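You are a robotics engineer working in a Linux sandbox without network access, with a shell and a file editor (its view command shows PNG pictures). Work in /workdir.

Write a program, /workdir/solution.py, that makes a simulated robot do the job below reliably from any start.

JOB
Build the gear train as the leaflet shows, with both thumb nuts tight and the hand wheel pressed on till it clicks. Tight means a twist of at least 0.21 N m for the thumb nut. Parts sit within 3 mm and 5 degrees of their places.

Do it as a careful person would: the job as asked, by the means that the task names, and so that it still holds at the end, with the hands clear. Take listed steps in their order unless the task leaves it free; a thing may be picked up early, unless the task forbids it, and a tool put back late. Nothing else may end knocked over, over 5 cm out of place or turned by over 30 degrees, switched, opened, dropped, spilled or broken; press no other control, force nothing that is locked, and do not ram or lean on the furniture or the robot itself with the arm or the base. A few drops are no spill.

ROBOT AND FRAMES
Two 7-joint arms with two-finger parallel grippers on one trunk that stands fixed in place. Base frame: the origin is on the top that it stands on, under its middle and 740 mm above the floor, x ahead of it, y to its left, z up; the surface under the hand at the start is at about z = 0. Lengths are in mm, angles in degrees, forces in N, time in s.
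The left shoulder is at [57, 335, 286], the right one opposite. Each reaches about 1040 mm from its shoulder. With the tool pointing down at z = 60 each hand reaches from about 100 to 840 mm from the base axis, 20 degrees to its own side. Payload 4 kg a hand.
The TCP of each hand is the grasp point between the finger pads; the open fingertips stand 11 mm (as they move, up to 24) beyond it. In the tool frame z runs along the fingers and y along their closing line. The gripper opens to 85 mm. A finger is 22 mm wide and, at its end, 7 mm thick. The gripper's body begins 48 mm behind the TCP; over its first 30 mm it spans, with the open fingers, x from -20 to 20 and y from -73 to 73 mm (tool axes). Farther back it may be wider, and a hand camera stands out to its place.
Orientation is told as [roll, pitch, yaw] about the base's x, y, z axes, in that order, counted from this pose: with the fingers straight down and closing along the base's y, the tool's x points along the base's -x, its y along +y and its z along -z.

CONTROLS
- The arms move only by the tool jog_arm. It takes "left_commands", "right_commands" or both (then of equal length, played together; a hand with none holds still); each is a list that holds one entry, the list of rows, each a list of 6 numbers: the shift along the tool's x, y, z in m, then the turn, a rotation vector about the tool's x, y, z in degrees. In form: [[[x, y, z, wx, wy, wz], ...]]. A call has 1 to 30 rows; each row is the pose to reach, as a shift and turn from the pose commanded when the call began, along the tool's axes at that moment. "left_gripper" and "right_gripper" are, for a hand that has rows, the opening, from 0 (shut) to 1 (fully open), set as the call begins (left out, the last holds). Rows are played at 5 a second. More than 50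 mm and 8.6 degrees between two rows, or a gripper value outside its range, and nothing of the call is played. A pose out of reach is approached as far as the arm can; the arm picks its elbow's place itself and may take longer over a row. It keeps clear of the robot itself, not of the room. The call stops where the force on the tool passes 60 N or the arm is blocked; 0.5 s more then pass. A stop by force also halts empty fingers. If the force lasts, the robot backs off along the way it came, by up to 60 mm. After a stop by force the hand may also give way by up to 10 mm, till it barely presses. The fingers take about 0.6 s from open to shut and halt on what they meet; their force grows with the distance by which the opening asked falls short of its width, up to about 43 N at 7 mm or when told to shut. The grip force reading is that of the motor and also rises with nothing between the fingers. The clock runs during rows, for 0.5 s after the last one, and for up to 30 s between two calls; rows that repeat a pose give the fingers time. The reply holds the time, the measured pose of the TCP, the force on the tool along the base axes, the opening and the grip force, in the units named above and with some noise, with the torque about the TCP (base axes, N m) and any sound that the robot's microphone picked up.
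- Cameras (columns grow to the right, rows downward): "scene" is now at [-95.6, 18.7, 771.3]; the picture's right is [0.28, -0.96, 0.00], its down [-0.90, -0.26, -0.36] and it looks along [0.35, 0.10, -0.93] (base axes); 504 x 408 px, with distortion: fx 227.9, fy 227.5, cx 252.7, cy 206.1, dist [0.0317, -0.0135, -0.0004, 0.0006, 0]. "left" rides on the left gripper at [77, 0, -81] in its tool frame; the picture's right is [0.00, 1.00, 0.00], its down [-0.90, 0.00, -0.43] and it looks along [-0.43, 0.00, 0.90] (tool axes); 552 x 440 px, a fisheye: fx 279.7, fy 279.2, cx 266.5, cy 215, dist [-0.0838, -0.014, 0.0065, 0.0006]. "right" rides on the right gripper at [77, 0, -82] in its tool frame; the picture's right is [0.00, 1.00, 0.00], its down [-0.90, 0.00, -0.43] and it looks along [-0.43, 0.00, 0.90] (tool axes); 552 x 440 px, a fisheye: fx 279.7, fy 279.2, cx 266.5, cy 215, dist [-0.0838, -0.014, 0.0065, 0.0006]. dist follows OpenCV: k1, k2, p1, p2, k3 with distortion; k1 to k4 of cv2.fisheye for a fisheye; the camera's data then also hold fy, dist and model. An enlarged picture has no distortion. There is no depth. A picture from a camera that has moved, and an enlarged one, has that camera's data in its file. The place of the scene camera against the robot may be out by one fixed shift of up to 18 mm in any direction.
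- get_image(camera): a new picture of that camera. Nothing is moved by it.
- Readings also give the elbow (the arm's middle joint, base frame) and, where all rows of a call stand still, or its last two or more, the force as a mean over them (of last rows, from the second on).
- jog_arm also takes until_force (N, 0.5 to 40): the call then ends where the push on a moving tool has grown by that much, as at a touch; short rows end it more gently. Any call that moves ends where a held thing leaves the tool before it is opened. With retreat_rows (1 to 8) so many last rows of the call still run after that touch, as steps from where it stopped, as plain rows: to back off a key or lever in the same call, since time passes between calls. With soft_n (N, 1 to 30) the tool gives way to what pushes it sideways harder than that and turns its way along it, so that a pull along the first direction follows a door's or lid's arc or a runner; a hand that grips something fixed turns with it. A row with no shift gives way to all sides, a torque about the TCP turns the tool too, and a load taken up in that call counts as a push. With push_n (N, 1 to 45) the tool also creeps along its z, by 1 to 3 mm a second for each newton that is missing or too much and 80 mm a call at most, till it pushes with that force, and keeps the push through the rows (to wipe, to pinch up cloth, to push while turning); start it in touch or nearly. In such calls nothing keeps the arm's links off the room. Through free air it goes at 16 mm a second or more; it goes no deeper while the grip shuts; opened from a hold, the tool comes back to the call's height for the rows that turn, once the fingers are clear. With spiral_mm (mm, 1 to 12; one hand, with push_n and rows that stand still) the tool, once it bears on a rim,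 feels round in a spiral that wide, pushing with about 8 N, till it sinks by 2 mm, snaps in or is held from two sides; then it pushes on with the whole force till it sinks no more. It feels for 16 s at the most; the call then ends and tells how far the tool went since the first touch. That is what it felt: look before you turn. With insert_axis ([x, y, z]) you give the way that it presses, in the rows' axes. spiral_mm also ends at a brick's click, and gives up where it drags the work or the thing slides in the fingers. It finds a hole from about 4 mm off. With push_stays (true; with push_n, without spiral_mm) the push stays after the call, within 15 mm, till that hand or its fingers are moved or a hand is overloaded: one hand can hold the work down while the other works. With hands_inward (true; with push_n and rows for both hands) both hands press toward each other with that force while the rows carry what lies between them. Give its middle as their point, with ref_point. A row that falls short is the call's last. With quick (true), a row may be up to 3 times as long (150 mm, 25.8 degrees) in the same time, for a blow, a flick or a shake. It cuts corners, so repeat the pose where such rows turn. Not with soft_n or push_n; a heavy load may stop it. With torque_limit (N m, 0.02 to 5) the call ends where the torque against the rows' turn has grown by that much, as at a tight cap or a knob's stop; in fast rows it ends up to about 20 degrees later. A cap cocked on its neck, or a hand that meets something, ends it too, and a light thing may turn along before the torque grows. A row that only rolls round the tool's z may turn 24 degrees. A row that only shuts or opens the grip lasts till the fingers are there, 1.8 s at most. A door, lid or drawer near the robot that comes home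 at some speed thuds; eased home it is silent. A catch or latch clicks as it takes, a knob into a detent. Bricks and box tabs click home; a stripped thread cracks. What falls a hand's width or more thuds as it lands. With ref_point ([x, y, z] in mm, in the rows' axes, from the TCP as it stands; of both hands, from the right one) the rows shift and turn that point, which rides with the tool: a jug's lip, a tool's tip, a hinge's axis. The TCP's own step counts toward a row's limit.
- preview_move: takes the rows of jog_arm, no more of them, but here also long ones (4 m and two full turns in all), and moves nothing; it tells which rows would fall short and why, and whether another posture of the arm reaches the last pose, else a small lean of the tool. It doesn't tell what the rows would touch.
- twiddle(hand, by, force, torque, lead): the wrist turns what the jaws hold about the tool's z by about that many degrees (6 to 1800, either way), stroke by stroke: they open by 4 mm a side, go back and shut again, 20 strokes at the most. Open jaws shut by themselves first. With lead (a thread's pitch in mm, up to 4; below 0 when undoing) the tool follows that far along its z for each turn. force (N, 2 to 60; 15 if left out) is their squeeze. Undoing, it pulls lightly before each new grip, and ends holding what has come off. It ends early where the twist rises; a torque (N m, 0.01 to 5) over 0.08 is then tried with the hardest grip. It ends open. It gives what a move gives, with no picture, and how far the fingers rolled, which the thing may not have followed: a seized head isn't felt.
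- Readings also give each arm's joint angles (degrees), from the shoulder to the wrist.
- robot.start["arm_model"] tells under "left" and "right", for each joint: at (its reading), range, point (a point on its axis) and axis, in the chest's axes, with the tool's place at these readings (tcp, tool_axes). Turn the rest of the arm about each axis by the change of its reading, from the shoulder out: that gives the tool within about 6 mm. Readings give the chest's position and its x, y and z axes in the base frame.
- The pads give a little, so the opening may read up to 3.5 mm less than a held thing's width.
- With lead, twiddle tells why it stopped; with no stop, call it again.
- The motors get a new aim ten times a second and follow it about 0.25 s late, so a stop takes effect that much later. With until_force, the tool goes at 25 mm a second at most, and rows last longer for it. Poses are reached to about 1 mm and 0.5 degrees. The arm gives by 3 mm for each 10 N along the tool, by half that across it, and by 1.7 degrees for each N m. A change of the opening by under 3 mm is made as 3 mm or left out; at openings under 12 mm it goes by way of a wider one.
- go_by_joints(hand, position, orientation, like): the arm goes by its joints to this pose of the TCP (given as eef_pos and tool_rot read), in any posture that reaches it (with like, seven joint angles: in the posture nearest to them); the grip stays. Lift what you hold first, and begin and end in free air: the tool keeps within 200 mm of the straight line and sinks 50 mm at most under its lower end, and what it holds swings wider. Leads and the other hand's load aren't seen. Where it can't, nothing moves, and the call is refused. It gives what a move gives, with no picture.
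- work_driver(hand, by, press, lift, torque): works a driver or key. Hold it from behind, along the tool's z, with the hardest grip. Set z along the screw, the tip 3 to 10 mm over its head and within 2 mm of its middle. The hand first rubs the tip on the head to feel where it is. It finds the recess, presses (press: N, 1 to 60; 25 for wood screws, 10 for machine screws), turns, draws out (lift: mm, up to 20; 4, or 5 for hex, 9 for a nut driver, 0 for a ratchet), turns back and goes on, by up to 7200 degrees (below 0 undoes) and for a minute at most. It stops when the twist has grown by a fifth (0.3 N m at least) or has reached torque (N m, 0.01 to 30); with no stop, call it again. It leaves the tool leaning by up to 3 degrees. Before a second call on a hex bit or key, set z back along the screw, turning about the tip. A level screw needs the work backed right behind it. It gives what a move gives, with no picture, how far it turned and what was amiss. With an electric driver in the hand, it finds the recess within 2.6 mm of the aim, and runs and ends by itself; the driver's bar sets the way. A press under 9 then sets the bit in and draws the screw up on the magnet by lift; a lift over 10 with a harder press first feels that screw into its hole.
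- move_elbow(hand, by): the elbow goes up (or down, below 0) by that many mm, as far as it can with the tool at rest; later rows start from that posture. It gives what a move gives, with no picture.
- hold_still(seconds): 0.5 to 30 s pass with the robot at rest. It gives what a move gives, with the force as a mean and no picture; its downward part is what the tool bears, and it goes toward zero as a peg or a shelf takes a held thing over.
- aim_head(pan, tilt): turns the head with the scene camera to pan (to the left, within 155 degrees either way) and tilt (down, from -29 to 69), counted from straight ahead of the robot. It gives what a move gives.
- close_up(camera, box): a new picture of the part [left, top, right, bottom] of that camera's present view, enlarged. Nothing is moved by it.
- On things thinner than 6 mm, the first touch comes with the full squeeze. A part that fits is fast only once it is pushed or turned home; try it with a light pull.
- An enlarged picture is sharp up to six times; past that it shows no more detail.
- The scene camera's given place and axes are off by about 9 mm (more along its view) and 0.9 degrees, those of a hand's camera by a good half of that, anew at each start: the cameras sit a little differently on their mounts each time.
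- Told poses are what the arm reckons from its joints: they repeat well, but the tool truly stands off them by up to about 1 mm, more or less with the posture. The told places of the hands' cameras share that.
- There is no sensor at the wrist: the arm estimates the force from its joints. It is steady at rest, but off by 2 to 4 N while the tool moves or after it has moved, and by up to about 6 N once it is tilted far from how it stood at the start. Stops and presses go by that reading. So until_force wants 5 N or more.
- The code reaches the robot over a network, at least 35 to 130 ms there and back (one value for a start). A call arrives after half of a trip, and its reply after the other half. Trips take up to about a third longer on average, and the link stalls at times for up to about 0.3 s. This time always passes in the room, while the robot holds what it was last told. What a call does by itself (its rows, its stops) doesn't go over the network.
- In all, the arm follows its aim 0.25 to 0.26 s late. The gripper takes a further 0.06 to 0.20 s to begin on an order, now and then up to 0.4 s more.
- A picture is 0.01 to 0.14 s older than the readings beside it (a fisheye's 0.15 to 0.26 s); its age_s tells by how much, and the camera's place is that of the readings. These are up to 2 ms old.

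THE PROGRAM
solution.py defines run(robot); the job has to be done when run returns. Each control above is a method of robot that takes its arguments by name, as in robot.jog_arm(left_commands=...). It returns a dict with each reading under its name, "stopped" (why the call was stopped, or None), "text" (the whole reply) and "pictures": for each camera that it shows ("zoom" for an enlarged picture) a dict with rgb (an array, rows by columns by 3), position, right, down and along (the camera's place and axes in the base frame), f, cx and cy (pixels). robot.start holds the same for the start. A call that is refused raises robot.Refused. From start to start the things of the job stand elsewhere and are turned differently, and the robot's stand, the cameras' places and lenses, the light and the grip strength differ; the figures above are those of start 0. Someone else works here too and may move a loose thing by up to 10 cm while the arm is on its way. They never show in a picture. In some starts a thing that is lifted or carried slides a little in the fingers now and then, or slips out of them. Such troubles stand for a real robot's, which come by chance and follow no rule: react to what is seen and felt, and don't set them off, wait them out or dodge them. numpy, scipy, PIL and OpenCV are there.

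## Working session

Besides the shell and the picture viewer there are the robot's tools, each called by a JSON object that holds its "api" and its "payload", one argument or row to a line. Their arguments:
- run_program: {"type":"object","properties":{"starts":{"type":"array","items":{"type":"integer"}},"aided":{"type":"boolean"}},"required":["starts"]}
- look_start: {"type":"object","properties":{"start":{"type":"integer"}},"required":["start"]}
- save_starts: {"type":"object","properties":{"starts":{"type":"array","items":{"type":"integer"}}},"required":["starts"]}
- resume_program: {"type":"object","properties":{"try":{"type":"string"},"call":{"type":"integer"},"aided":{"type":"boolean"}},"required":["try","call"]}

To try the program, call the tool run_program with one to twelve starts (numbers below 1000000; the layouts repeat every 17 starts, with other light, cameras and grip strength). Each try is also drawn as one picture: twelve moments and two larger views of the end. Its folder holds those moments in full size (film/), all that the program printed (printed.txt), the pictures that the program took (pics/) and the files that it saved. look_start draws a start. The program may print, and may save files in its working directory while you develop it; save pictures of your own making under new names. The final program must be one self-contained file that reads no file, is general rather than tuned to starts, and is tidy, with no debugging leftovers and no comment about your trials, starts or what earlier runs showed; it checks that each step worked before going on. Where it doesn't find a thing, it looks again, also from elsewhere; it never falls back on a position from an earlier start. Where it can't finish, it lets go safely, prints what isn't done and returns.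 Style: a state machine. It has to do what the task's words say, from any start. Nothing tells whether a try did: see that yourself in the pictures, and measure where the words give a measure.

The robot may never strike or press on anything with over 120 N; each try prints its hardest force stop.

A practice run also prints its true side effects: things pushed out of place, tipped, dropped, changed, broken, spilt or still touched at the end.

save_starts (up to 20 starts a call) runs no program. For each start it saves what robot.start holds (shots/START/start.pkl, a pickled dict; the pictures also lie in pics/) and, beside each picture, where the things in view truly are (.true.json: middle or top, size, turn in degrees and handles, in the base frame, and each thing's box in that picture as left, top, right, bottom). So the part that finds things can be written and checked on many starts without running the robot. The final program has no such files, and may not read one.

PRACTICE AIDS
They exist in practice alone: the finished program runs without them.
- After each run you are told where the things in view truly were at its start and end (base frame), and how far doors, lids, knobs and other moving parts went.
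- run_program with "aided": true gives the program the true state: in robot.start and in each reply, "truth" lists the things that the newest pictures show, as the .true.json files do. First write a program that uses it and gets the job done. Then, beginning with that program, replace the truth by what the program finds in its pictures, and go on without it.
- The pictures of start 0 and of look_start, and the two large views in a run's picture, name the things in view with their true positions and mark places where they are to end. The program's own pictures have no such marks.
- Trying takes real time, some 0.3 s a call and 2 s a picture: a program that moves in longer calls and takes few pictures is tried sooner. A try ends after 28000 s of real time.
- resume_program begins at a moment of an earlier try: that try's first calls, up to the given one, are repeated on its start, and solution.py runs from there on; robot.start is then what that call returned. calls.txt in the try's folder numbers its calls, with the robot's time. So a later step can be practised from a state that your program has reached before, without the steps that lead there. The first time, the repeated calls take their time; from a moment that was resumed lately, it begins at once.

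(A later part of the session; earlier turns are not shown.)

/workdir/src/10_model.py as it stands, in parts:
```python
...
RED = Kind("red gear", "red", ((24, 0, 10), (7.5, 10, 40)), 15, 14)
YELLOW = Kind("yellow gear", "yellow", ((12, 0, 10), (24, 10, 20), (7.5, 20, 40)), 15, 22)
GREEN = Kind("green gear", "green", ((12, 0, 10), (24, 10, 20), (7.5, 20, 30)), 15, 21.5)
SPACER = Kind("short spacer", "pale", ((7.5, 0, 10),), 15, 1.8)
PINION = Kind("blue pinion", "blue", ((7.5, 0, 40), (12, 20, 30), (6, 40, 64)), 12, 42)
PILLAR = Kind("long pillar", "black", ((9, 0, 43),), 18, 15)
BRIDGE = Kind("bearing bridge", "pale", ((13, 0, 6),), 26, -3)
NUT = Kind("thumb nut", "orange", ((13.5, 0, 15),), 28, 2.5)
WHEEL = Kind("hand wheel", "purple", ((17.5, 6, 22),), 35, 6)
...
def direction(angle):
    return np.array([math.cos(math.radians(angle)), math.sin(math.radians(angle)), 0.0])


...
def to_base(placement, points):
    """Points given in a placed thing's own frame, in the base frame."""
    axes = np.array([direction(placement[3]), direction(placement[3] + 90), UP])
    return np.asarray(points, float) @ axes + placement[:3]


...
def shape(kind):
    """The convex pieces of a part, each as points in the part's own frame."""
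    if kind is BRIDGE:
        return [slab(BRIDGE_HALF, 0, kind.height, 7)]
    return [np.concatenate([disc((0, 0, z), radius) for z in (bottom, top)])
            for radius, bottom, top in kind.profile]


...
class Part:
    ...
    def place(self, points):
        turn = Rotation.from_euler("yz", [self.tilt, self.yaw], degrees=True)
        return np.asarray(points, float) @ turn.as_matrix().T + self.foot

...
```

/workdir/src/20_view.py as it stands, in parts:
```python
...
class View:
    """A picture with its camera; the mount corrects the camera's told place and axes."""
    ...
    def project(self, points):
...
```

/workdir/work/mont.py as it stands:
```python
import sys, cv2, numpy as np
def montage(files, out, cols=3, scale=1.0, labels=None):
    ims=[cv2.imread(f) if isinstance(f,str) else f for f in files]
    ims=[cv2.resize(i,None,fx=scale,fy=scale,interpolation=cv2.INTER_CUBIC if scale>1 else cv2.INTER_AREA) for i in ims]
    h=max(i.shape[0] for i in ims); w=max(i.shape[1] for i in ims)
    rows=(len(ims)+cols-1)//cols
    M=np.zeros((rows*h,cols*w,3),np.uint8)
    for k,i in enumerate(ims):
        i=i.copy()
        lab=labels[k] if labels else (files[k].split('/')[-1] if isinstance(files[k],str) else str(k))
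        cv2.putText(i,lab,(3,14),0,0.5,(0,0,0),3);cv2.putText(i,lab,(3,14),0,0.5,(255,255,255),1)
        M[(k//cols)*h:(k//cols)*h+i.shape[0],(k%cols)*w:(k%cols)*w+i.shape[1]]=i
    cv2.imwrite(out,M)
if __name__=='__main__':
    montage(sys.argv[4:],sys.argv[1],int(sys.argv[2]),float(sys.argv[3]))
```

{"api": "run_program", "payload": {
  "starts": [68,69,70,72,73,75,76,77,80,82,84],
  "aided": true
}}

```text
start 68: the program ran to its end; ended at 117 s after 94 calls; force stops 0; side effects: none; picture: runs/016_start68/film.png
truly, at the start (base frame, mm): red gear middle [150.0, 290.0, 20.0], turned -40.0 degrees; yellow gear middle [336.0, 273.0, 20.0], turned 40.0 degrees; green gear middle [461.0, 193.0, 15.0], turned 94.0 degrees; short spacer middle [235.0, 225.0, 5.0], turned -158.0 degrees; blue pinion middle [39.0, 121.0, 32.0], turned 21.0 degrees; long pillar middle [133.0, 128.0, 21.0], turned 23.0 degrees; long pillar middle [148.0, -214.0, 21.0], turned 141.0 degrees; bearing bridge middle [290.0, 64.0, 19.0], turned -135.0 degrees; thumb nut middle [170.0, -124.0, 8.0], turned -27.0 degrees; thumb nut middle [14.0, -239.0, 8.0], turned -17.0 degrees; hand wheel middle [216.0, -77.0, 11.0], turned -32.0 degrees; leaflet middle [492.0, -13.0, 133.0], turned -136.0 degrees; cordless heat gun power switch middle [623.0, -314.0, 195.0], turned to -12.0 degrees (shut -12.0, open 12.0); cordless heat gun middle [605.0, -355.0, 99.0], turned -115.0 degrees
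truly, at the end (base frame, mm): red gear middle [150.0, 290.0, 20.0], turned -40.0 degrees; yellow gear middle [336.0, 273.0, 20.0], turned 40.0 degrees; green gear middle [461.0, 193.0, 15.0], turned 94.0 degrees; short spacer middle [235.0, 225.0, 5.0], turned -158.0 degrees; blue pinion middle [39.0, 121.0, 32.0], turned 21.0 degrees; long pillar middle [133.0, 128.0, 21.0], turned 23.0 degrees; long pillar middle [148.0, -214.0, 21.0], turned 141.0 degrees; bearing bridge middle [290.0, 64.0, 19.0], turned -135.0 degrees; thumb nut middle [170.0, -124.0, 8.0], turned -27.0 degrees; thumb nut middle [14.0, -239.0, 8.0], turned -17.0 degrees; hand wheel middle [216.0, -77.0, 11.0], turned -32.0 degrees; filament spool middle [212.0, -735.0, 33.0], turned 45.0 degrees; build plate middle [404.0, -588.0, 20.0], turned 45.0 degrees
truly, parts that move: cordless heat gun power switch turns from -12 (shut) to 12 (open) degrees: -12 at the start, -12 to -12 on the way, -12 at the end
NEW/MOVED red gear [150.0, 290.0, 20.0]
NEW/MOVED red gear [150.0, 290.0, 20.0]

start 69: the program ran to its end; ended at 108 s after 94 calls; force stops 0; side effects: none; picture: runs/016_start69/film.png
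truly, at the start (base frame, mm): red gear middle [496.0, 290.0, 20.0], turned -148.0 degrees; yellow gear middle [187.0, 225.0, 20.0], turned 69.0 degrees; green gear middle [424.0, 358.0, 15.0], turned 123.0 degrees; short spacer middle [582.0, 302.0, 5.0], turned 52.0 degrees; blue pinion middle [376.0, -7.0, 32.0], turned -30.0 degrees; long pillar middle [167.0, -178.0, 21.0], turned 56.0 degrees; long pillar middle [135.0, 141.0, 21.0], turned -15.0 degrees; bearing bridge middle [361.0, 64.0, 19.0], turned -135.0 degrees; thumb nut middle [217.0, -140.0, 8.0], turned 106.0 degrees; thumb nut middle [42.0, 65.0, 8.0], turned -146.0 degrees; hand wheel middle [262.0, -93.0, 11.0], turned -70.0 degrees; leaflet middle [504.0, -63.0, 133.0], turned -135.0 degrees; cordless heat gun power switch middle [694.0, -314.0, 195.0], turned to -12.0 degrees (shut -12.0, open 12.0)
truly, at the end (base frame, mm): red gear middle [496.0, 290.0, 20.0], turned -148.0 degrees; yellow gear middle [187.0, 225.0, 20.0], turned 69.0 degrees; green gear middle [424.0, 358.0, 15.0], turned 123.0 degrees; short spacer middle [582.0, 302.0, 5.0], turned 52.0 degrees; blue pinion middle [376.0, -7.0, 32.0], turned -30.0 degrees; long pillar middle [167.0, -178.0, 21.0], turned 56.0 degrees; long pillar middle [135.0, 141.0, 21.0], turned -15.0 degrees; bearing bridge middle [361.0, 64.0, 19.0], turned -135.0 degrees; thumb nut middle [217.0, -140.0, 8.0], turned 106.0 degrees; thumb nut middle [42.0, 65.0, 8.0], turned -146.0 degrees; hand wheel middle [262.0, -93.0, 11.0], turned -70.0 degrees; filament spool middle [283.0, -735.0, 33.0], turned 45.0 degrees
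truly, parts that move: cordless heat gun power switch turns from -12 (shut) to 12 (open) degrees: -12 at the start, -12 to -12 on the way, -12 at the end
NEW/MOVED red gear [496.0, 290.0, 20.0]
NEW/MOVED red gear [496.0, 290.0, 20.0]

start 70: the program ran to its end; ended at 117 s after 96 calls; force stops 0; side effects: none; picture: runs/016_start70/film.png
truly, at the start (base frame, mm): red gear middle [514.0, 227.0, 20.0], turned -25.0 degrees; yellow gear middle [401.0, 408.0, 20.0], turned -168.0 degrees; green gear middle [157.0, 196.0, 15.0], turned -157.0 degrees; short spacer middle [314.0, 353.0, 5.0], turned 136.0 degrees; blue pinion middle [245.0, 154.0, 32.0], turned 101.0 degrees; long pillar middle [89.0, -19.0, 21.0], turned -178.0 degrees; long pillar middle [113.0, 118.0, 21.0], turned 18.0 degrees; bearing bridge middle [325.0, 28.0, 19.0], turned -135.0 degrees; thumb nut middle [212.0, -99.0, 8.0], turned 50.0 degrees; thumb nut middle [308.0, -58.0, 8.0], turned -179.0 degrees; hand wheel middle [171.0, -191.0, 11.0], turned 143.0 degrees; leaflet middle [465.0, -104.0, 133.0], turned -133.0 degrees
truly, at the end (base frame, mm): red gear middle [514.0, 227.0, 20.0], turned -25.0 degrees; yellow gear middle [401.0, 408.0, 20.0], turned -168.0 degrees; green gear middle [157.0, 196.0, 15.0], turned -157.0 degrees; short spacer middle [314.0, 353.0, 5.0], turned 136.0 degrees; blue pinion middle [245.0, 154.0, 32.0], turned 101.0 degrees; long pillar middle [89.0, -19.0, 21.0], turned -178.0 degrees; long pillar middle [113.0, 118.0, 21.0], turned 18.0 degrees; bearing bridge middle [325.0, 28.0, 19.0], turned -135.0 degrees; thumb nut middle [212.0, -99.0, 8.0], turned 50.0 degrees; thumb nut middle [308.0, -58.0, 8.0], turned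 -179.0 degrees; hand wheel middle [171.0, -191.0, 11.0], turned 143.0 degrees; filament spool middle [247.0, -771.0, 33.0], turned 45.0 degrees; build plate middle [439.0, -623.0, 20.0], turned 45.0 degrees
truly, parts that move: cordless heat gun power switch turns from -12 (shut) to 12 (open) degrees: -12 at the start, -12 to -12 on the way, -12 at the end
NEW/MOVED red gear [514.0, 227.0, 20.0]
NEW/MOVED red gear [514.0, 227.0, 20.0]

start 72: the program ran to its end; ended at 101 s after 90 calls; force stops 0; side effects: none; picture: runs/016_start72/film.png
truly, at the start (base frame, mm): red gear middle [162.0, -274.0, 20.0], turned -42.0 degrees; yellow gear middle [89.0, 84.0, 20.0], turned -88.0 degrees; green gear middle [197.0, -17.0, 15.0], turned 115.0 degrees; short spacer middle [26.0, -138.0, 5.0], turned 18.0 degrees; blue pinion middle [181.0, -183.0, 32.0], turned -146.0 degrees; long pillar middle [518.0, -190.0, 21.0], turned -30.0 degrees; long pillar middle [342.0, -377.0, 21.0], turned 58.0 degrees; bearing bridge middle [361.0, -134.0, 19.0], turned -45.0 degrees; thumb nut middle [451.0, -156.0, 8.0], turned -128.0 degrees; thumb nut middle [411.0, -451.0, 8.0], turned 109.0 degrees; hand wheel middle [579.0, -322.0, 11.0], turned 165.0 degrees; leaflet middle [501.0, 6.0, 133.0], turned -45.0 degrees; cordless heat gun power switch middle [738.0, 199.0, 195.0], turned to -12.0 degrees (shut -12.0, open 12.0)
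truly, at the end (base frame, mm): red gear middle [162.0, -274.0, 20.0], turned -42.0 degrees; yellow gear middle [89.0, 84.0, 20.0], turned -88.0 degrees; green gear middle [197.0, -17.0, 15.0], turned 115.0 degrees; short spacer middle [26.0, -138.0, 5.0], turned 18.0 degrees; blue pinion middle [181.0, -183.0, 32.0], turned -146.0 degrees; long pillar middle [518.0, -190.0, 21.0], turned -30.0 degrees; long pillar middle [342.0, -377.0, 21.0], turned 58.0 degrees; bearing bridge middle [361.0, -134.0, 19.0], turned -45.0 degrees; thumb nut middle [451.0, -156.0, 8.0], turned -128.0 degrees; thumb nut middle [411.0, -451.0, 8.0], turned 109.0 degrees; hand wheel middle [579.0, -322.0, 11.0], turned 165.0 degrees
truly, parts that move: cordless heat gun power switch turns from -12 (shut) to 12 (open) degrees: -12 at the start, -12 to -12 on the way, -12 at the end
NEW/MOVED red gear [162.0, -274.0, 20.0]
NEW/MOVED red gear [162.0, -274.0, 20.0]

start 73: the program ran to its end; ended at 105 s after 90 calls; force stops 0; side effects: none; picture: runs/016_start73/film.png
truly, at the start (base frame, mm): red gear middle [225.0, 259.0, 20.0], turned 138.0 degrees; yellow gear middle [111.0, 8.0, 20.0], turned -75.0 degrees; green gear middle [180.0, 93.0, 15.0], turned 11.0 degrees; short spacer middle [188.0, -6.0, 5.0], turned 22.0 degrees; blue pinion middle [494.0, -470.0, 32.0], turned 149.0 degrees; long pillar middle [461.0, -84.0, 21.0], turned 92.0 degrees; long pillar middle [526.0, -210.0, 21.0], turned -161.0 degrees; bearing bridge middle [361.0, -64.0, 19.0], turned -45.0 degrees; thumb nut middle [497.0, -135.0, 8.0], turned 6.0 degrees; thumb nut middle [289.0, -270.0, 8.0], turned -140.0 degrees; hand wheel middle [246.0, -221.0, 11.0],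 turned 92.0 degrees; leaflet middle [540.0, 28.0, 133.0], turned -44.0 degrees; cordless heat gun power switch middle [738.0, 270.0, 195.0], turned to -12.0 degrees (shut -12.0, open 12.0)
truly, at the end (base frame, mm): red gear middle [225.0, 259.0, 20.0], turned 138.0 degrees; yellow gear middle [111.0, 8.0, 20.0], turned -75.0 degrees; green gear middle [180.0, 93.0, 15.0], turned 11.0 degrees; short spacer middle [188.0, -6.0, 5.0], turned 22.0 degrees; blue pinion middle [494.0, -470.0, 32.0], turned 149.0 degrees; long pillar middle [461.0, -84.0, 21.0], turned 92.0 degrees; long pillar middle [526.0, -210.0, 21.0], turned -161.0 degrees; bearing bridge middle [361.0, -64.0, 19.0], turned -45.0 degrees; thumb nut middle [497.0, -135.0, 8.0], turned 6.0 degrees; thumb nut middle [289.0, -270.0, 8.0], turned -140.0 degrees; hand wheel middle [246.0, -221.0, 11.0], turned 92.0 degrees
truly, parts that move: cordless heat gun power switch turns from -12 (shut) to 12 (open) degrees: -12 at the start, -12 to -12 on the way, -12 at the end
NEW/MOVED red gear [225.0, 259.0, 20.0]
NEW/MOVED red gear [225.0, 259.0, 20.0]

start 75: the program ran to its end; ended at 113 s after 93 calls; force stops 0; side effects: none; picture: runs/016_start75/film.png
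truly, at the start (base frame, mm): red gear middle [462.0, 255.0, 20.0], turned -41.0 degrees; yellow gear middle [167.0, 189.0, 20.0], turned -60.0 degrees; green gear middle [321.0, 301.0, 15.0], turned -167.0 degrees; short spacer middle [576.0, 302.0, 5.0], turned -73.0 degrees; blue pinion middle [2.0, -109.0, 32.0], turned -71.0 degrees; long pillar middle [227.0, -84.0, 21.0], turned 13.0 degrees; long pillar middle [381.0, 2.0, 21.0], turned -177.0 degrees; bearing bridge middle [361.0, 64.0, 19.0], turned -135.0 degrees; thumb nut middle [233.0, 228.0, 8.0], turned -50.0 degrees; thumb nut middle [111.0, 112.0, 8.0], turned -78.0 degrees; hand wheel middle [209.0, -179.0, 11.0], turned -114.0 degrees; leaflet middle [508.0, -68.0, 133.0], turned -134.0 degrees
truly, at the end (base frame, mm): red gear middle [462.0, 255.0, 20.0], turned -41.0 degrees; yellow gear middle [167.0, 189.0, 20.0], turned -60.0 degrees; green gear middle [321.0, 301.0, 15.0], turned -167.0 degrees; short spacer middle [576.0, 302.0, 5.0], turned -73.0 degrees; blue pinion middle [2.0, -109.0, 32.0], turned -71.0 degrees; long pillar middle [227.0, -84.0, 21.0], turned 13.0 degrees; long pillar middle [381.0, 2.0, 21.0], turned -177.0 degrees; bearing bridge middle [361.0, 64.0, 19.0], turned -135.0 degrees; thumb nut middle [233.0, 228.0, 8.0], turned -50.0 degrees; thumb nut middle [111.0, 112.0, 8.0], turned -78.0 degrees; hand wheel middle [209.0, -179.0, 11.0], turned -114.0 degrees; filament spool middle [283.0, -735.0, 33.0], turned 45.0 degrees
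NEW/MOVED red gear [462.0, 255.0, 20.0]
NEW/MOVED red gear [462.0, 255.0, 20.0]

start 76: the program ran to its end; ended at 116 s after 93 calls; force stops 0; side effects: none; picture: runs/016_start76/film.png
truly, at the start (base frame, mm): red gear middle [467.0, 246.0, 20.0], turned -90.0 degrees; yellow gear middle [352.0, 276.0, 20.0], turned 71.0 degrees; green gear middle [164.0, 104.0, 15.0], turned 132.0 degrees; short spacer middle [649.0, 197.0, 5.0], turned 16.0 degrees; blue pinion middle [208.0, 150.0, 32.0], turned -31.0 degrees; long pillar middle [26.0, -81.0, 21.0], turned 120.0 degrees; long pillar middle [131.0, 26.0, 21.0], turned -67.0 degrees; bearing bridge middle [361.0, 64.0, 19.0], turned -135.0 degrees; thumb nut middle [241.0, -138.0, 8.0], turned -116.0 degrees; thumb nut middle [290.0, -89.0, 8.0], turned -94.0 degrees; hand wheel middle [30.0, -206.0, 11.0], turned 131.0 degrees; leaflet middle [506.0, -79.0, 133.0], turned -136.0 degrees; cordless heat gun power switch middle [694.0, -314.0, 195.0], turned to -12.0 degrees (shut -12.0, open 12.0); cordless heat gun middle [675.0, -355.0, 99.0], turned -115.0 degrees
truly, at the end (base frame, mm): red gear middle [467.0, 246.0, 20.0], turned -90.0 degrees; yellow gear middle [352.0, 276.0, 20.0], turned 71.0 degrees; green gear middle [164.0, 104.0, 15.0], turned 132.0 degrees; short spacer middle [649.0, 197.0, 5.0], turned 16.0 degrees; blue pinion middle [208.0, 150.0, 32.0], turned -31.0 degrees; long pillar middle [26.0, -81.0, 21.0], turned 120.0 degrees; long pillar middle [131.0, 26.0, 21.0], turned -67.0 degrees; bearing bridge middle [361.0, 64.0, 19.0], turned -135.0 degrees; thumb nut middle [241.0, -138.0, 8.0], turned -116.0 degrees; thumb nut middle [290.0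, -89.0, 8.0], turned -94.0 degrees; hand wheel middle [30.0, -206.0, 11.0], turned 131.0 degrees; filament spool middle [283.0, -735.0, 33.0], turned 45.0 degrees
truly, parts that move: cordless heat gun power switch turns from -12 (shut) to 12 (open) degrees: -12 at the start, -12 to -12 on the way, -12 at the end
NEW/MOVED red gear [467.0, 246.0, 20.0]
NEW/MOVED red gear [467.0, 246.0, 20.0]

start 77: the program ran to its end; ended at 101 s after 92 calls; force stops 0; side effects: none; picture: runs/016_start77/film.png
truly, at the start (base frame, mm): red gear middle [158.0, 223.0, 20.0], turned -38.0 degrees; yellow gear middle [384.0, 184.0, 20.0], turned 23.0 degrees; green gear middle [477.0, 246.0, 15.0], turned 128.0 degrees; short spacer middle [289.0, 264.0, 5.0], turned 56.0 degrees; blue pinion middle [179.0, 160.0, 32.0], turned 38.0 degrees; long pillar middle [272.0, -106.0, 21.0], turned -38.0 degrees; long pillar middle [185.0, -149.0, 21.0], turned 96.0 degrees; bearing bridge middle [290.0, -7.0, 19.0], turned -135.0 degrees; thumb nut middle [148.0, -239.0, 8.0], turned -17.0 degrees; thumb nut middle [-3.0, -268.0, 8.0], turned -29.0 degrees; hand wheel middle [64.0, 62.0, 11.0], turned -118.0 degrees; leaflet middle [436.0, -129.0, 133.0], turned -133.0 degrees; cordless heat gun power switch middle [623.0, -385.0, 195.0], turned to -12.0 degrees (shut -12.0, open 12.0); cordless heat gun middle [605.0, -426.0, 99.0], turned -115.0 degrees; pliers middle [741.0, -175.0, 18.0], turned 45.0 degrees
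truly, at the end (base frame, mm): red gear middle [158.0, 223.0, 20.0], turned -38.0 degrees; yellow gear middle [384.0, 184.0, 20.0], turned 23.0 degrees; green gear middle [477.0, 246.0, 15.0], turned 128.0 degrees; short spacer middle [289.0, 264.0, 5.0], turned 56.0 degrees; blue pinion middle [179.0, 160.0, 32.0], turned 38.0 degrees; long pillar middle [272.0, -106.0, 21.0], turned -38.0 degrees; long pillar middle [185.0, -149.0, 21.0], turned 96.0 degrees; bearing bridge middle [290.0, -7.0, 19.0], turned -135.0 degrees; thumb nut middle [148.0, -239.0, 8.0], turned -17.0 degrees; thumb nut middle [-3.0, -268.0, 8.0], turned -29.0 degrees; hand wheel middle [64.0, 62.0, 11.0], turned -118.0 degrees; filament spool middle [212.0, -806.0, 33.0], turned 45.0 degrees; build plate middle [404.0, -658.0, 20.0], turned 45.0 degrees
truly, parts that move: cordless heat gun power switch turns from -12 (shut) to 12 (open) degrees: -12 at the start, -12 to -12 on the way, -12 at the end
NEW/MOVED red gear [158.0, 223.0, 20.0]
NEW/MOVED red gear [158.0, 223.0, 20.0]

start 80: the program ran to its end; ended at 111 s after 92 calls; force stops 0; side effects: none; picture: runs/016_start80/film.png
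truly, at the start (base frame, mm): red gear middle [421.0, 345.0, 20.0], turned -49.0 degrees; yellow gear middle [459.0, 427.0, 20.0], turned -180.0 degrees; green gear middle [258.0, 262.0, 15.0], turned 114.0 degrees; short spacer middle [423.0, 266.0, 5.0], turned 136.0 degrees; blue pinion middle [187.0, 177.0, 32.0], turned -10.0 degrees; long pillar middle [102.0, 121.0, 21.0], turned 4.0 degrees; long pillar middle [366.0, -14.0, 21.0], turned -68.0 degrees; bearing bridge middle [361.0, 64.0, 19.0], turned -135.0 degrees; thumb nut middle [432.0, 49.0, 8.0], turned 48.0 degrees; thumb nut middle [283.0, -65.0, 8.0], turned -13.0 degrees; hand wheel middle [113.0, -3.0, 11.0], turned -171.0 degrees; leaflet middle [501.0, -77.0, 133.0], turned -135.0 degrees
truly, at the end (base frame, mm): red gear middle [421.0, 345.0, 20.0], turned -49.0 degrees; yellow gear middle [459.0, 427.0, 20.0], turned -180.0 degrees; green gear middle [258.0, 262.0, 15.0], turned 114.0 degrees; short spacer middle [423.0, 266.0, 5.0], turned 136.0 degrees; blue pinion middle [187.0, 177.0, 32.0], turned -10.0 degrees; long pillar middle [102.0, 121.0, 21.0], turned 4.0 degrees; long pillar middle [366.0, -14.0, 21.0], turned -68.0 degrees; bearing bridge middle [361.0, 64.0, 19.0], turned -135.0 degrees; thumb nut middle [432.0, 49.0, 8.0], turned 48.0 degrees; thumb nut middle [283.0, -65.0, 8.0], turned -13.0 degrees; hand wheel middle [113.0, -3.0, 11.0], turned -171.0 degrees; filament spool middle [283.0, -735.0, 33.0], turned 45.0 degrees
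NEW/MOVED red gear [421.0, 345.0, 20.0]
NEW/MOVED red gear [421.0, 345.0, 20.0]

start 82: the program ran to its end; ended at 104 s after 91 calls; force stops 0; side effects: none; picture: runs/016_start82/film.png
truly, at the start (base frame, mm): red gear middle [148.0, 284.0, 20.0], turned 40.0 degrees; yellow gear middle [565.0, 216.0, 20.0], turned 8.0 degrees; green gear middle [451.0, 285.0, 15.0], turned -26.0 degrees; short spacer middle [467.0, 170.0, 5.0], turned -113.0 degrees; blue pinion middle [77.0, 104.0, 32.0], turned -127.0 degrees; long pillar middle [205.0, 167.0, 21.0], turned -168.0 degrees; long pillar middle [105.0, -154.0, 21.0], turned -116.0 degrees; bearing bridge middle [361.0, 64.0, 19.0], turned -135.0 degrees; thumb nut middle [126.0, 176.0, 8.0], turned -88.0 degrees; thumb nut middle [268.0, 229.0, 8.0], turned 89.0 degrees; hand wheel middle [269.0, -77.0, 11.0], turned 170.0 degrees; leaflet middle [494.0, -91.0, 133.0], turned -134.0 degrees
truly, at the end (base frame, mm): red gear middle [148.0, 284.0, 20.0], turned 40.0 degrees; yellow gear middle [565.0, 216.0, 20.0], turned 8.0 degrees; green gear middle [451.0, 285.0, 15.0], turned -26.0 degrees; short spacer middle [467.0, 170.0, 5.0], turned -113.0 degrees; blue pinion middle [77.0, 104.0, 32.0], turned -127.0 degrees; long pillar middle [205.0, 167.0, 21.0], turned -168.0 degrees; long pillar middle [105.0, -154.0, 21.0], turned -116.0 degrees; bearing bridge middle [361.0, 64.0, 19.0], turned -135.0 degrees; thumb nut middle [126.0, 176.0, 8.0], turned -88.0 degrees; thumb nut middle [268.0, 229.0, 8.0], turned 89.0 degrees; hand wheel middle [269.0, -77.0, 11.0], turned 170.0 degrees; filament spool middle [283.0, -735.0, 33.0], turned 45.0 degrees
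NEW/MOVED red gear [148.0, 284.0, 20.0]
NEW/MOVED red gear [148.0, 284.0, 20.0]

start 84: the program ran to its end; ended at 107 s after 91 calls; force stops 0; side effects: none; picture: runs/016_start84/film.png
truly, at the start (base frame, mm): red gear middle [636.0, 251.0, 20.0], turned -102.0 degrees; yellow gear middle [438.0, 333.0, 20.0], turned -88.0 degrees; green gear middle [499.0, 444.0, 15.0], turned 156.0 degrees; short spacer middle [290.0, 376.0, 5.0], turned 7.0 degrees; blue pinion middle [84.0, 133.0, 32.0], turned -97.0 degrees; long pillar middle [481.0, 156.0, 21.0], turned -33.0 degrees; long pillar middle [187.0, -160.0, 21.0], turned 135.0 degrees; bearing bridge middle [361.0, 134.0, 19.0], turned -135.0 degrees; thumb nut middle [177.0, 253.0, 8.0], turned 148.0 degrees; thumb nut middle [235.0, -35.0, 8.0], turned 49.0 degrees; hand wheel middle [56.0, -108.0, 11.0], turned 80.0 degrees; leaflet middle [485.0, -27.0, 133.0], turned -136.0 degrees; cordless heat gun power switch middle [694.0, -243.0, 195.0], turned to -12.0 degrees (shut -12.0, open 12.0)
truly, at the end (base frame, mm): red gear middle [636.0, 251.0, 20.0], turned -102.0 degrees; yellow gear middle [438.0, 333.0, 20.0], turned -88.0 degrees; green gear middle [499.0, 444.0, 15.0], turned 156.0 degrees; short spacer middle [290.0, 376.0, 5.0], turned 7.0 degrees; blue pinion middle [84.0, 133.0, 32.0], turned -97.0 degrees; long pillar middle [481.0, 156.0, 21.0], turned -33.0 degrees; long pillar middle [187.0, -160.0, 21.0], turned 135.0 degrees; bearing bridge middle [361.0, 134.0, 19.0], turned -135.0 degrees; thumb nut middle [177.0, 253.0, 8.0], turned 148.0 degrees; thumb nut middle [235.0, -35.0, 8.0], turned 49.0 degrees; hand wheel middle [56.0, -108.0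, 11.0], turned 80.0 degrees; filament spool middle [283.0, -665.0, 33.0], turned 45.0 degrees
truly, parts that move: cordless heat gun power switch turns from -12 (shut) to 12 (open) degrees: -12 at the start, -12 to -12 on the way, -12 at the end
NEW/MOVED red gear [636.0, 251.0, 20.0]
NEW/MOVED red gear [636.0, 251.0, 20.0]
```

```bash
cd /workdir
python3 -c "
import pickle
L=pickle.load(open('runs/016_start70/log.pkl','rb'))
print(' '.join(f\"{i}:{e['tag']}:{e['pic']['f']:.0f}\" for i,e in enumerate(L)))
for i,e in enumerate(L):
  if e['cam']=='scene' and e['pic'].get('dist'): print(e['read']['head pan, tilt'],e['pic']['position'],e['pic']['dist'])
"; python3 - <<'E'
import sys,pickle; sys.path.insert(0,'/workdir/work')
from mont import montage
ims=[];lab=[]
for r in (70,72,77):
    L=pickle.load(open(f'/workdir/runs/016_start{r}/log.pkl','rb'))
    for e in L:
        if e['tag'] in('leaflet','parked') or (e['cam']=='scene' and e['pic'].get('dist') and e['tag']=='survey'): ims.append(e['pic']['rgb'][...,::-1].copy()); lab.append(f"{r} {e['tag']}")
montage(ims,'/workdir/work/m.png',4,0.8,lab)
E
```

```text
0:survey:250 1:survey:797 2:survey:831 3:survey:800 4:survey:953 5:survey:1002 6:survey:951 7:plate:1062 8:leaflet:563 9:parked:395 10:parked:391 11:cal:180 12:cal:360 13:cal:275 14:cal:318 15:cal:279 16:cal:246 17:cal:290 18:cal:301 19:cal:361 20:cal:170 21:refresh:250 22:refresh:671 23:refresh:501 24:refresh:681 25:refresh:639 26:refresh:587 27:refresh:794 28:refresh:250 29:refresh:681 30:refresh:501 31:refresh:664 32:refresh:794 33:refresh:586 34:refresh:640Traceback (most recent call last):
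  File "<string>", line 6, in <module>
    if e['cam']=='scene' and e['pic'].get('dist'): print(e['read']['head pan, tilt'],e['pic']['position'],e['pic']['dist'])
                             ~~~~~~~~~~~~^^^^^^^^
ValueError: The truth value of an array with more than one element is ambiguous. Use a.any() or a.all()
Traceback (most recent call last):
  File "<stdin>", line 7, in <module>
ValueError: The truth value of an array with more than one element is ambiguous. Use a.any() or a.all()
```

View /workdir/work/m.png

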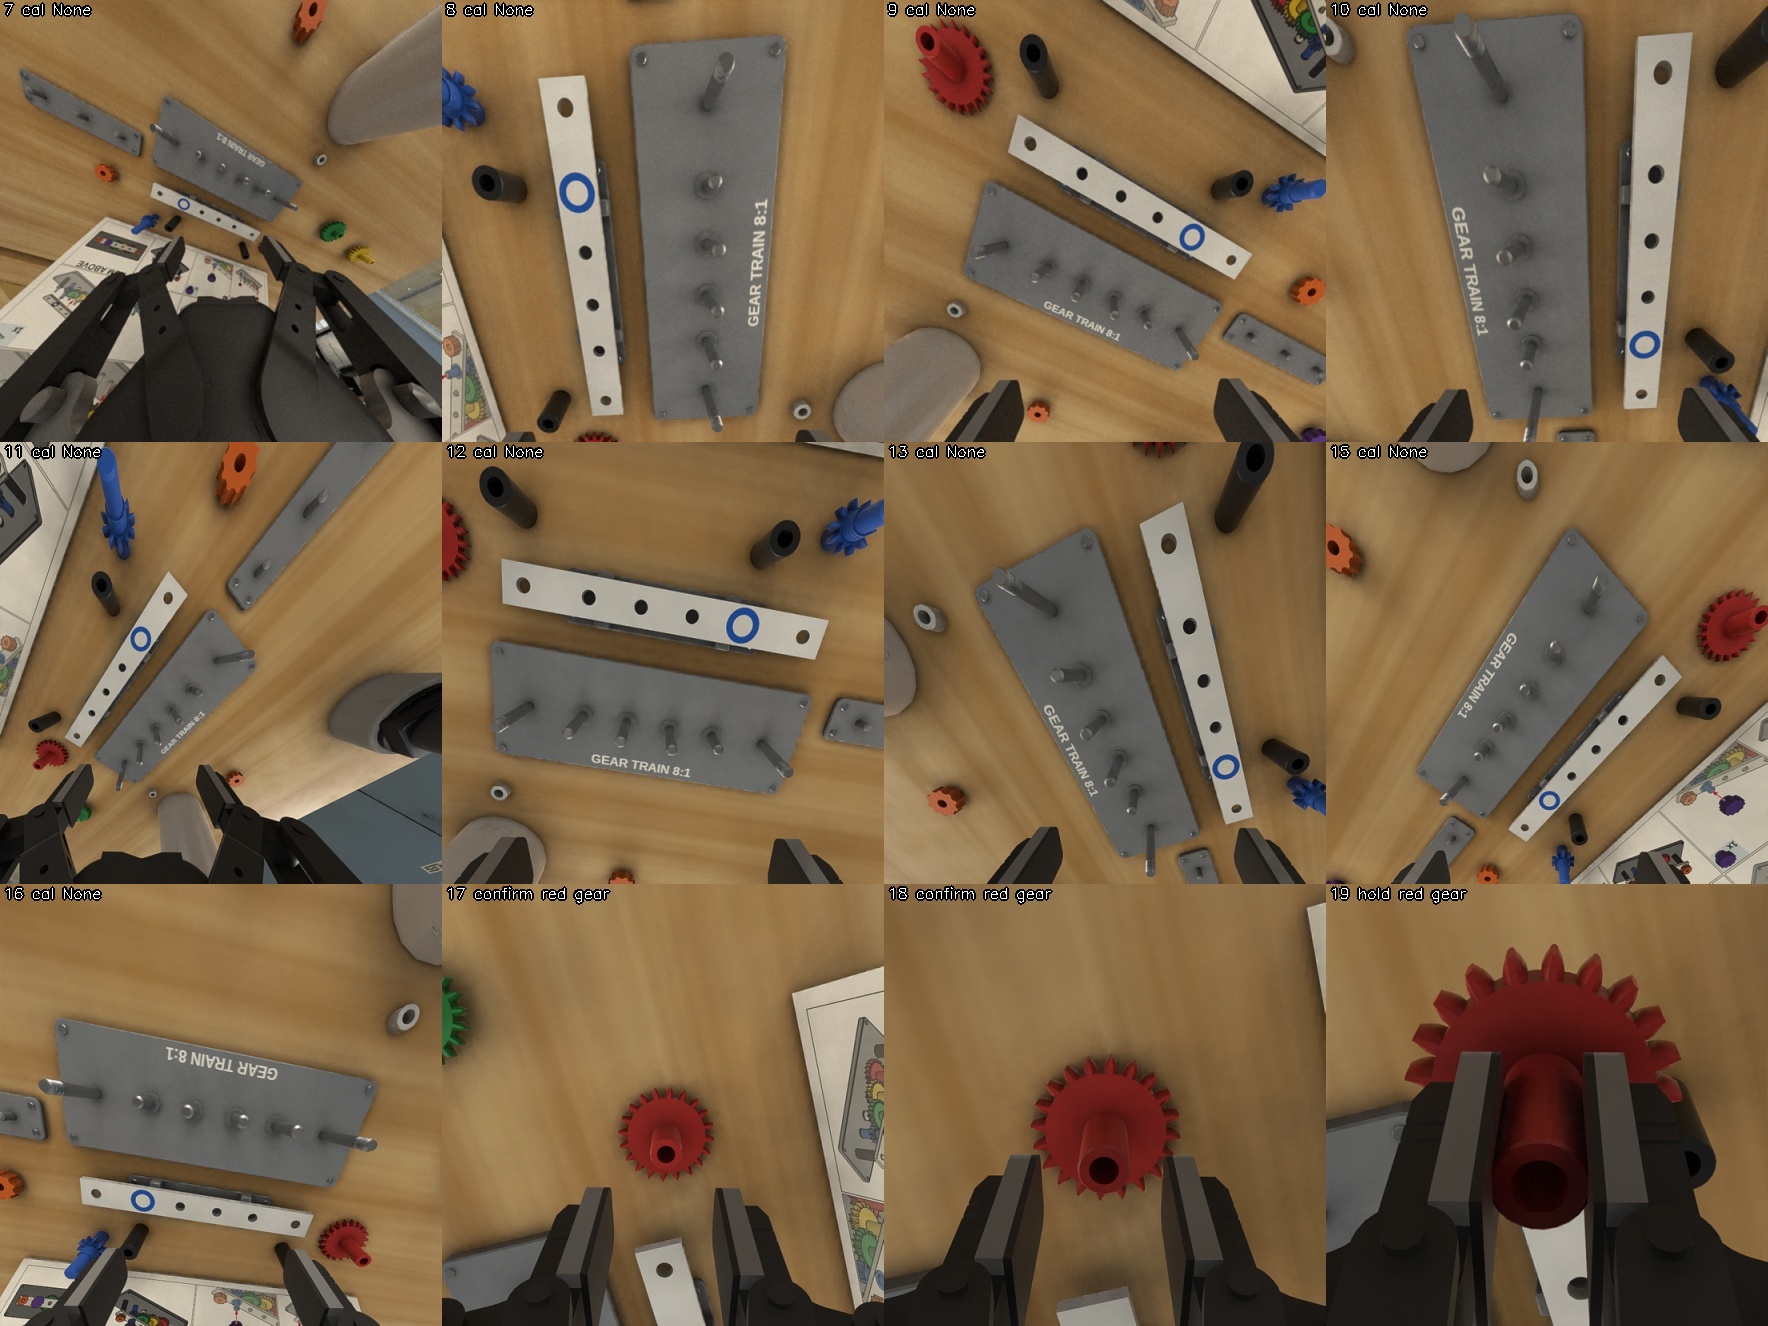

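```bash
cd /workdir; python3 - <<'E'
import sys,pickle; sys.path.insert(0,'/workdir/work')
from mont import montage
ims=[];lab=[]
for r in (70,72):
    L=pickle.load(open(f'/workdir/runs/016_start{r}/log.pkl','rb'))
    for e in L:
        w=e['cam']=='scene' and 'dist' in e['pic']
        if w: print(e['read']['head pan, tilt'],e['pic']['position'])
        if e['tag'] in('leaflet','parked') or (w and len(ims)%4!=3 and len(ims)%4==0 and (e['tag']=='survey' and r==70 or e['tag']=='refresh' and r==72 and len(ims)<8) ): ims.append(e['pic']['rgb'][...,::-1].copy()); lab.append(f"{r} {e['tag']}")
montage(ims[:8],'/workdir/work/m.png',4,0.75,lab)
E
```

```text
[0.0, 66.0] [-8.800e+01 -1.000e-01  7.746e+02]
[60.0, 66.0] [-124.    62.3  774.7]
[-60.0, 66.0] [-124.   -62.4  774.7]
[-0.1, 65.9] [-8.790e+01 -1.000e-01  7.748e+02]
[59.9, 65.9] [-123.8   62.4  774.8]
[-60.1, 66.0] [-124.1  -62.3  774.6]
```

View /workdir/work/m.png

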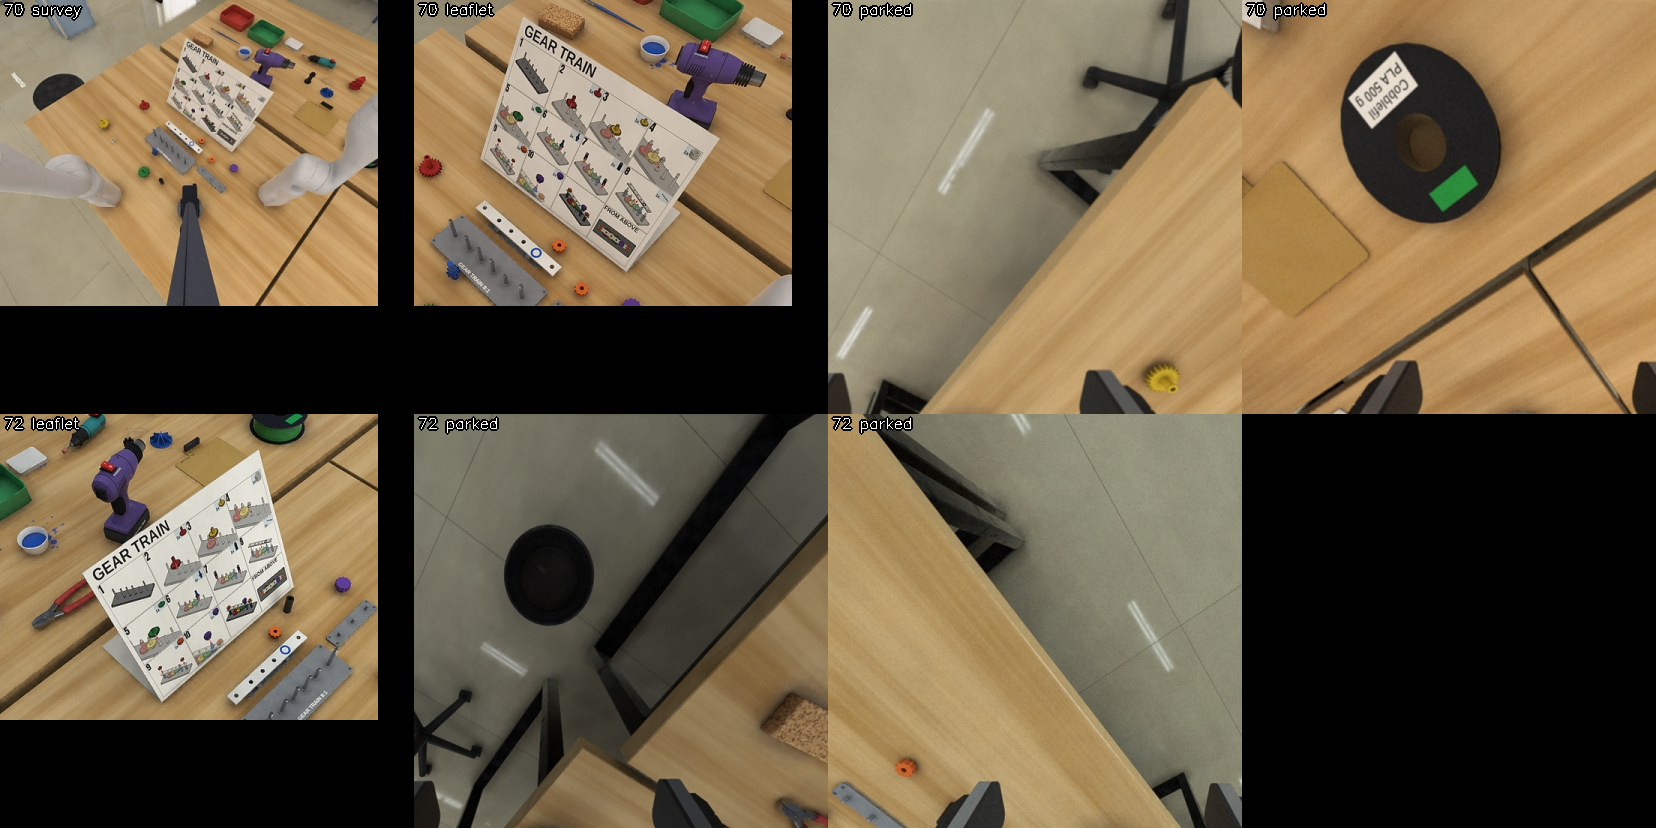

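```bash
cd /workdir; python3 - <<'E'
import sys,pickle; sys.path.insert(0,'/workdir/work')
from mont import montage
ims=[];lab=[]
L=pickle.load(open(f'/workdir/runs/015_start62/log.pkl','rb'))
for kind in ('short spacer','long pillar','bearing bridge','thumb nut','hand wheel'):
    E=[e for e in L if e['kind']==kind and e['tag'] in('confirm','note','hold','seat')][:6]
    for e in E[1:3]+E[4:6]: ims.append(e['pic']['rgb'][...,::-1].copy()); lab.append(f"{e['tag']}")
    while len(ims)%4: ims.append(ims[-1]*0); lab.append('')
montage(ims,'/workdir/work/m.png',7,0.47,lab)
E
```

```text
(no output)
```

View /workdir/work/m.png

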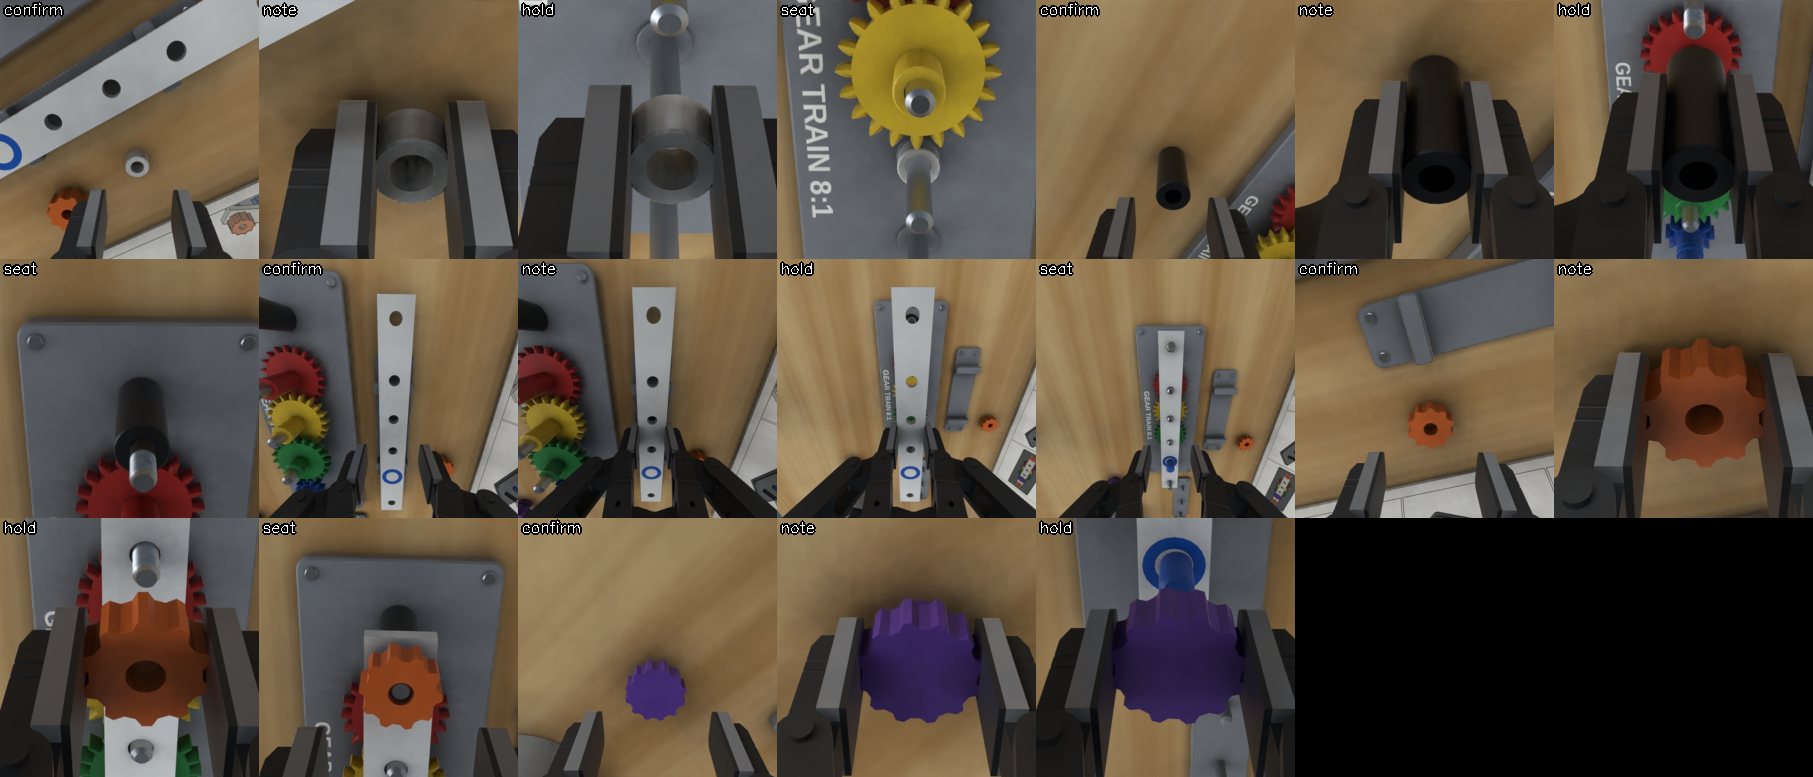

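```bash
cd /workdir; cat > work/lib.py <<'E'
import glob,pickle,sys,os
src=''.join(open(f).read() for f in sorted(glob.glob('/workdir/src/*.py')))
exec(compile(src,'solution_src','exec'))
sys.path.insert(0,'/workdir/work')
from mont import montage
np.set_printoptions(precision=2,suppress=True,linewidth=200)
KINDS={k.name:k for k in (RED,YELLOW,GREEN,SPACER,PINION,PILLAR,BRIDGE,NUT,WHEEL)}
def load(r): return pickle.load(open(glob.glob(f'/workdir/runs/*_start{r}/log.pkl')[-1] if isinstance(r,int) else f'/workdir/runs/{r}/log.pkl','rb'))
FULL=[54,57,61,62,64,66]; PART=[20,22,27,28]; SURV=[68,69,70,72,73,75,76,77,80,82,84]
def tparts(truth): return [Part(KINDS[t['name']],np.array([*t['centre'][:2],t['foot_top_z'][0]]),t['yaw'] if t['name']=='bearing bridge' else 0) for t in truth or [] if t['name'] in KINDS and t['tilt']<3]
def tplate(L):
    t=[t for e in L[:8] for t in e['truth'] if t['name']=='bearing bridge'][0]
    return np.array([*(np.array([*t['centre'][:2],0])-85*direction(t['yaw']+90)),t['yaw']])
def tleaf(L):
    t=[t for e in L[:9] for t in e['truth'] if t['name']=='leaflet'][0]
    return np.array([*(np.array([*t['centre'][:2],0])-96.5*direction(t['yaw']+90)),t['yaw']])
E
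cat > work/col2.py <<'E'
from lib import *
import collections
D=collections.defaultdict(list)
for r in FULL+PART+SURV:
    L=load(r); pl=tplate(L)
    for e in L:
        if e['tag'] not in('cal','confirm','seat') or 'dist' in e['pic']: continue
        v=View(e['pic']); im=cv2.GaussianBlur(v.rgb.astype(np.float32),(0,0),1)
        c=im/(im.sum(2,keepdims=True)+1); w=(np.linalg.norm(c-(.43,.35,.22),axis=2)<.06)&(im.sum(2)>120)
        if w.mean()<.05: continue
        wood=np.median(im[w],0); q=im/wood; D['woodraw'].append(wood); D['wood'].append(q[w][::997])
        def grab(name,pts,rad,pick=None):
            uv=v.project(pts); px=rad*v.focal[0]/np.linalg.norm(pts-v.position)
            if not(30<uv[0]<520 and 30<uv[1]<400): return
            m=np.zeros(im.shape[:2],np.uint8); cv2.circle(m,tuple(int(x) for x in uv),int(px),1,-1); P=q[m>0]
            if pick is not None: s=pick(P); P=P[s>=np.percentile(s,60)]
            D[name].append(P[::max(1,len(P)//20)])
        for p in tparts(e['truth']):
            k=p.kind
            if k is BRIDGE: grab('white',p.place((76,0,6)),8,lambda P:P[:,2]) if p.foot[2]<20 else 0
            elif p.foot[2]>7 : continue
            elif k is SPACER: grab('spacer',p.place((0,0,10)),11,lambda P:P[:,2]/P.sum(1))
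            elif k is PILLAR: grab('black',p.place((0,0,30)),9,lambda P:-P.sum(1))
            else: grab(k.colour,p.middle,k.radius*.6)
        if e['tag']=='cal': grab('plate',to_base(pl,(70,25,10)),10)
W=np.array(D.pop('woodraw')); print(W.min(0),W.max(0)); c=W/W.sum(1,keepdims=True); print(c.min(0),c.max(0))
for k,v in D.items():
    v=np.concatenate(v)+.01; c=v/v.sum(1,keepdims=True)
    print(k.ljust(8),len(v),'med',np.median(c,0),'p10',np.percentile(c,10,0),'p90',np.percentile(c,90,0),'bright',np.percentile(v.mean(1),[2,10,50,90,98]))
E
cd work; python3 col2.py
```

```text
[81.74 62.98 38.76] [214.97 166.16 105.47]
[0.4  0.33 0.2 ] [0.47 0.35 0.25]
wood     91964 med [0.33 0.33 0.34] p10 [0.32 0.33 0.32] p90 [0.35 0.34 0.35] bright [0.59 0.82 1.01 1.14 1.21]
green    975 med [0.15 0.49 0.36] p10 [0.13 0.47 0.33] p90 [0.16 0.54 0.38] bright [0.08 0.25 0.47 0.59 0.64]
spacer   2134 med [0.25 0.3  0.45] p10 [0.24 0.3  0.4 ] p90 [0.29 0.32 0.46] bright [0.47 0.72 1.32 1.64 1.69]
blue     1344 med [0.12 0.23 0.66] p10 [0.09 0.22 0.61] p90 [0.16 0.24 0.69] bright [0.45 0.52 0.63 0.8  0.95]
black    3524 med [0.28 0.31 0.41] p10 [0.24 0.29 0.35] p90 [0.33 0.33 0.47] bright [0.02 0.03 0.24 0.32 0.71]
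white    3462 med [0.24 0.3  0.46] p10 [0.24 0.3  0.45] p90 [0.24 0.31 0.46] bright [1.63 1.71 1.79 1.88 1.94]
orange   3219 med [0.49 0.3  0.21] p10 [0.47 0.29 0.13] p90 [0.57 0.31 0.23] bright [0.16 0.28 0.76 0.84 0.91]
plate    3064 med [0.23 0.3  0.47] p10 [0.23 0.3  0.47] p90 [0.24 0.3  0.47] bright [0.9  0.95 1.01 1.06 1.09]
red      847 med [0.56 0.19 0.25] p10 [0.49 0.18 0.21] p90 [0.61 0.23 0.29] bright [0.11 0.32 0.44 0.57 0.88]
yellow   1145 med [0.41 0.42 0.16] p10 [0.39 0.41 0.12] p90 [0.45 0.43 0.2 ] bright [0.18 0.55 0.73 0.92 1.  ]
purple   1031 med [0.21 0.17 0.62] p10 [0.2  0.17 0.59] p90 [0.23 0.18 0.63] bright [0.37 0.59 0.85 0.9  0.91]
```

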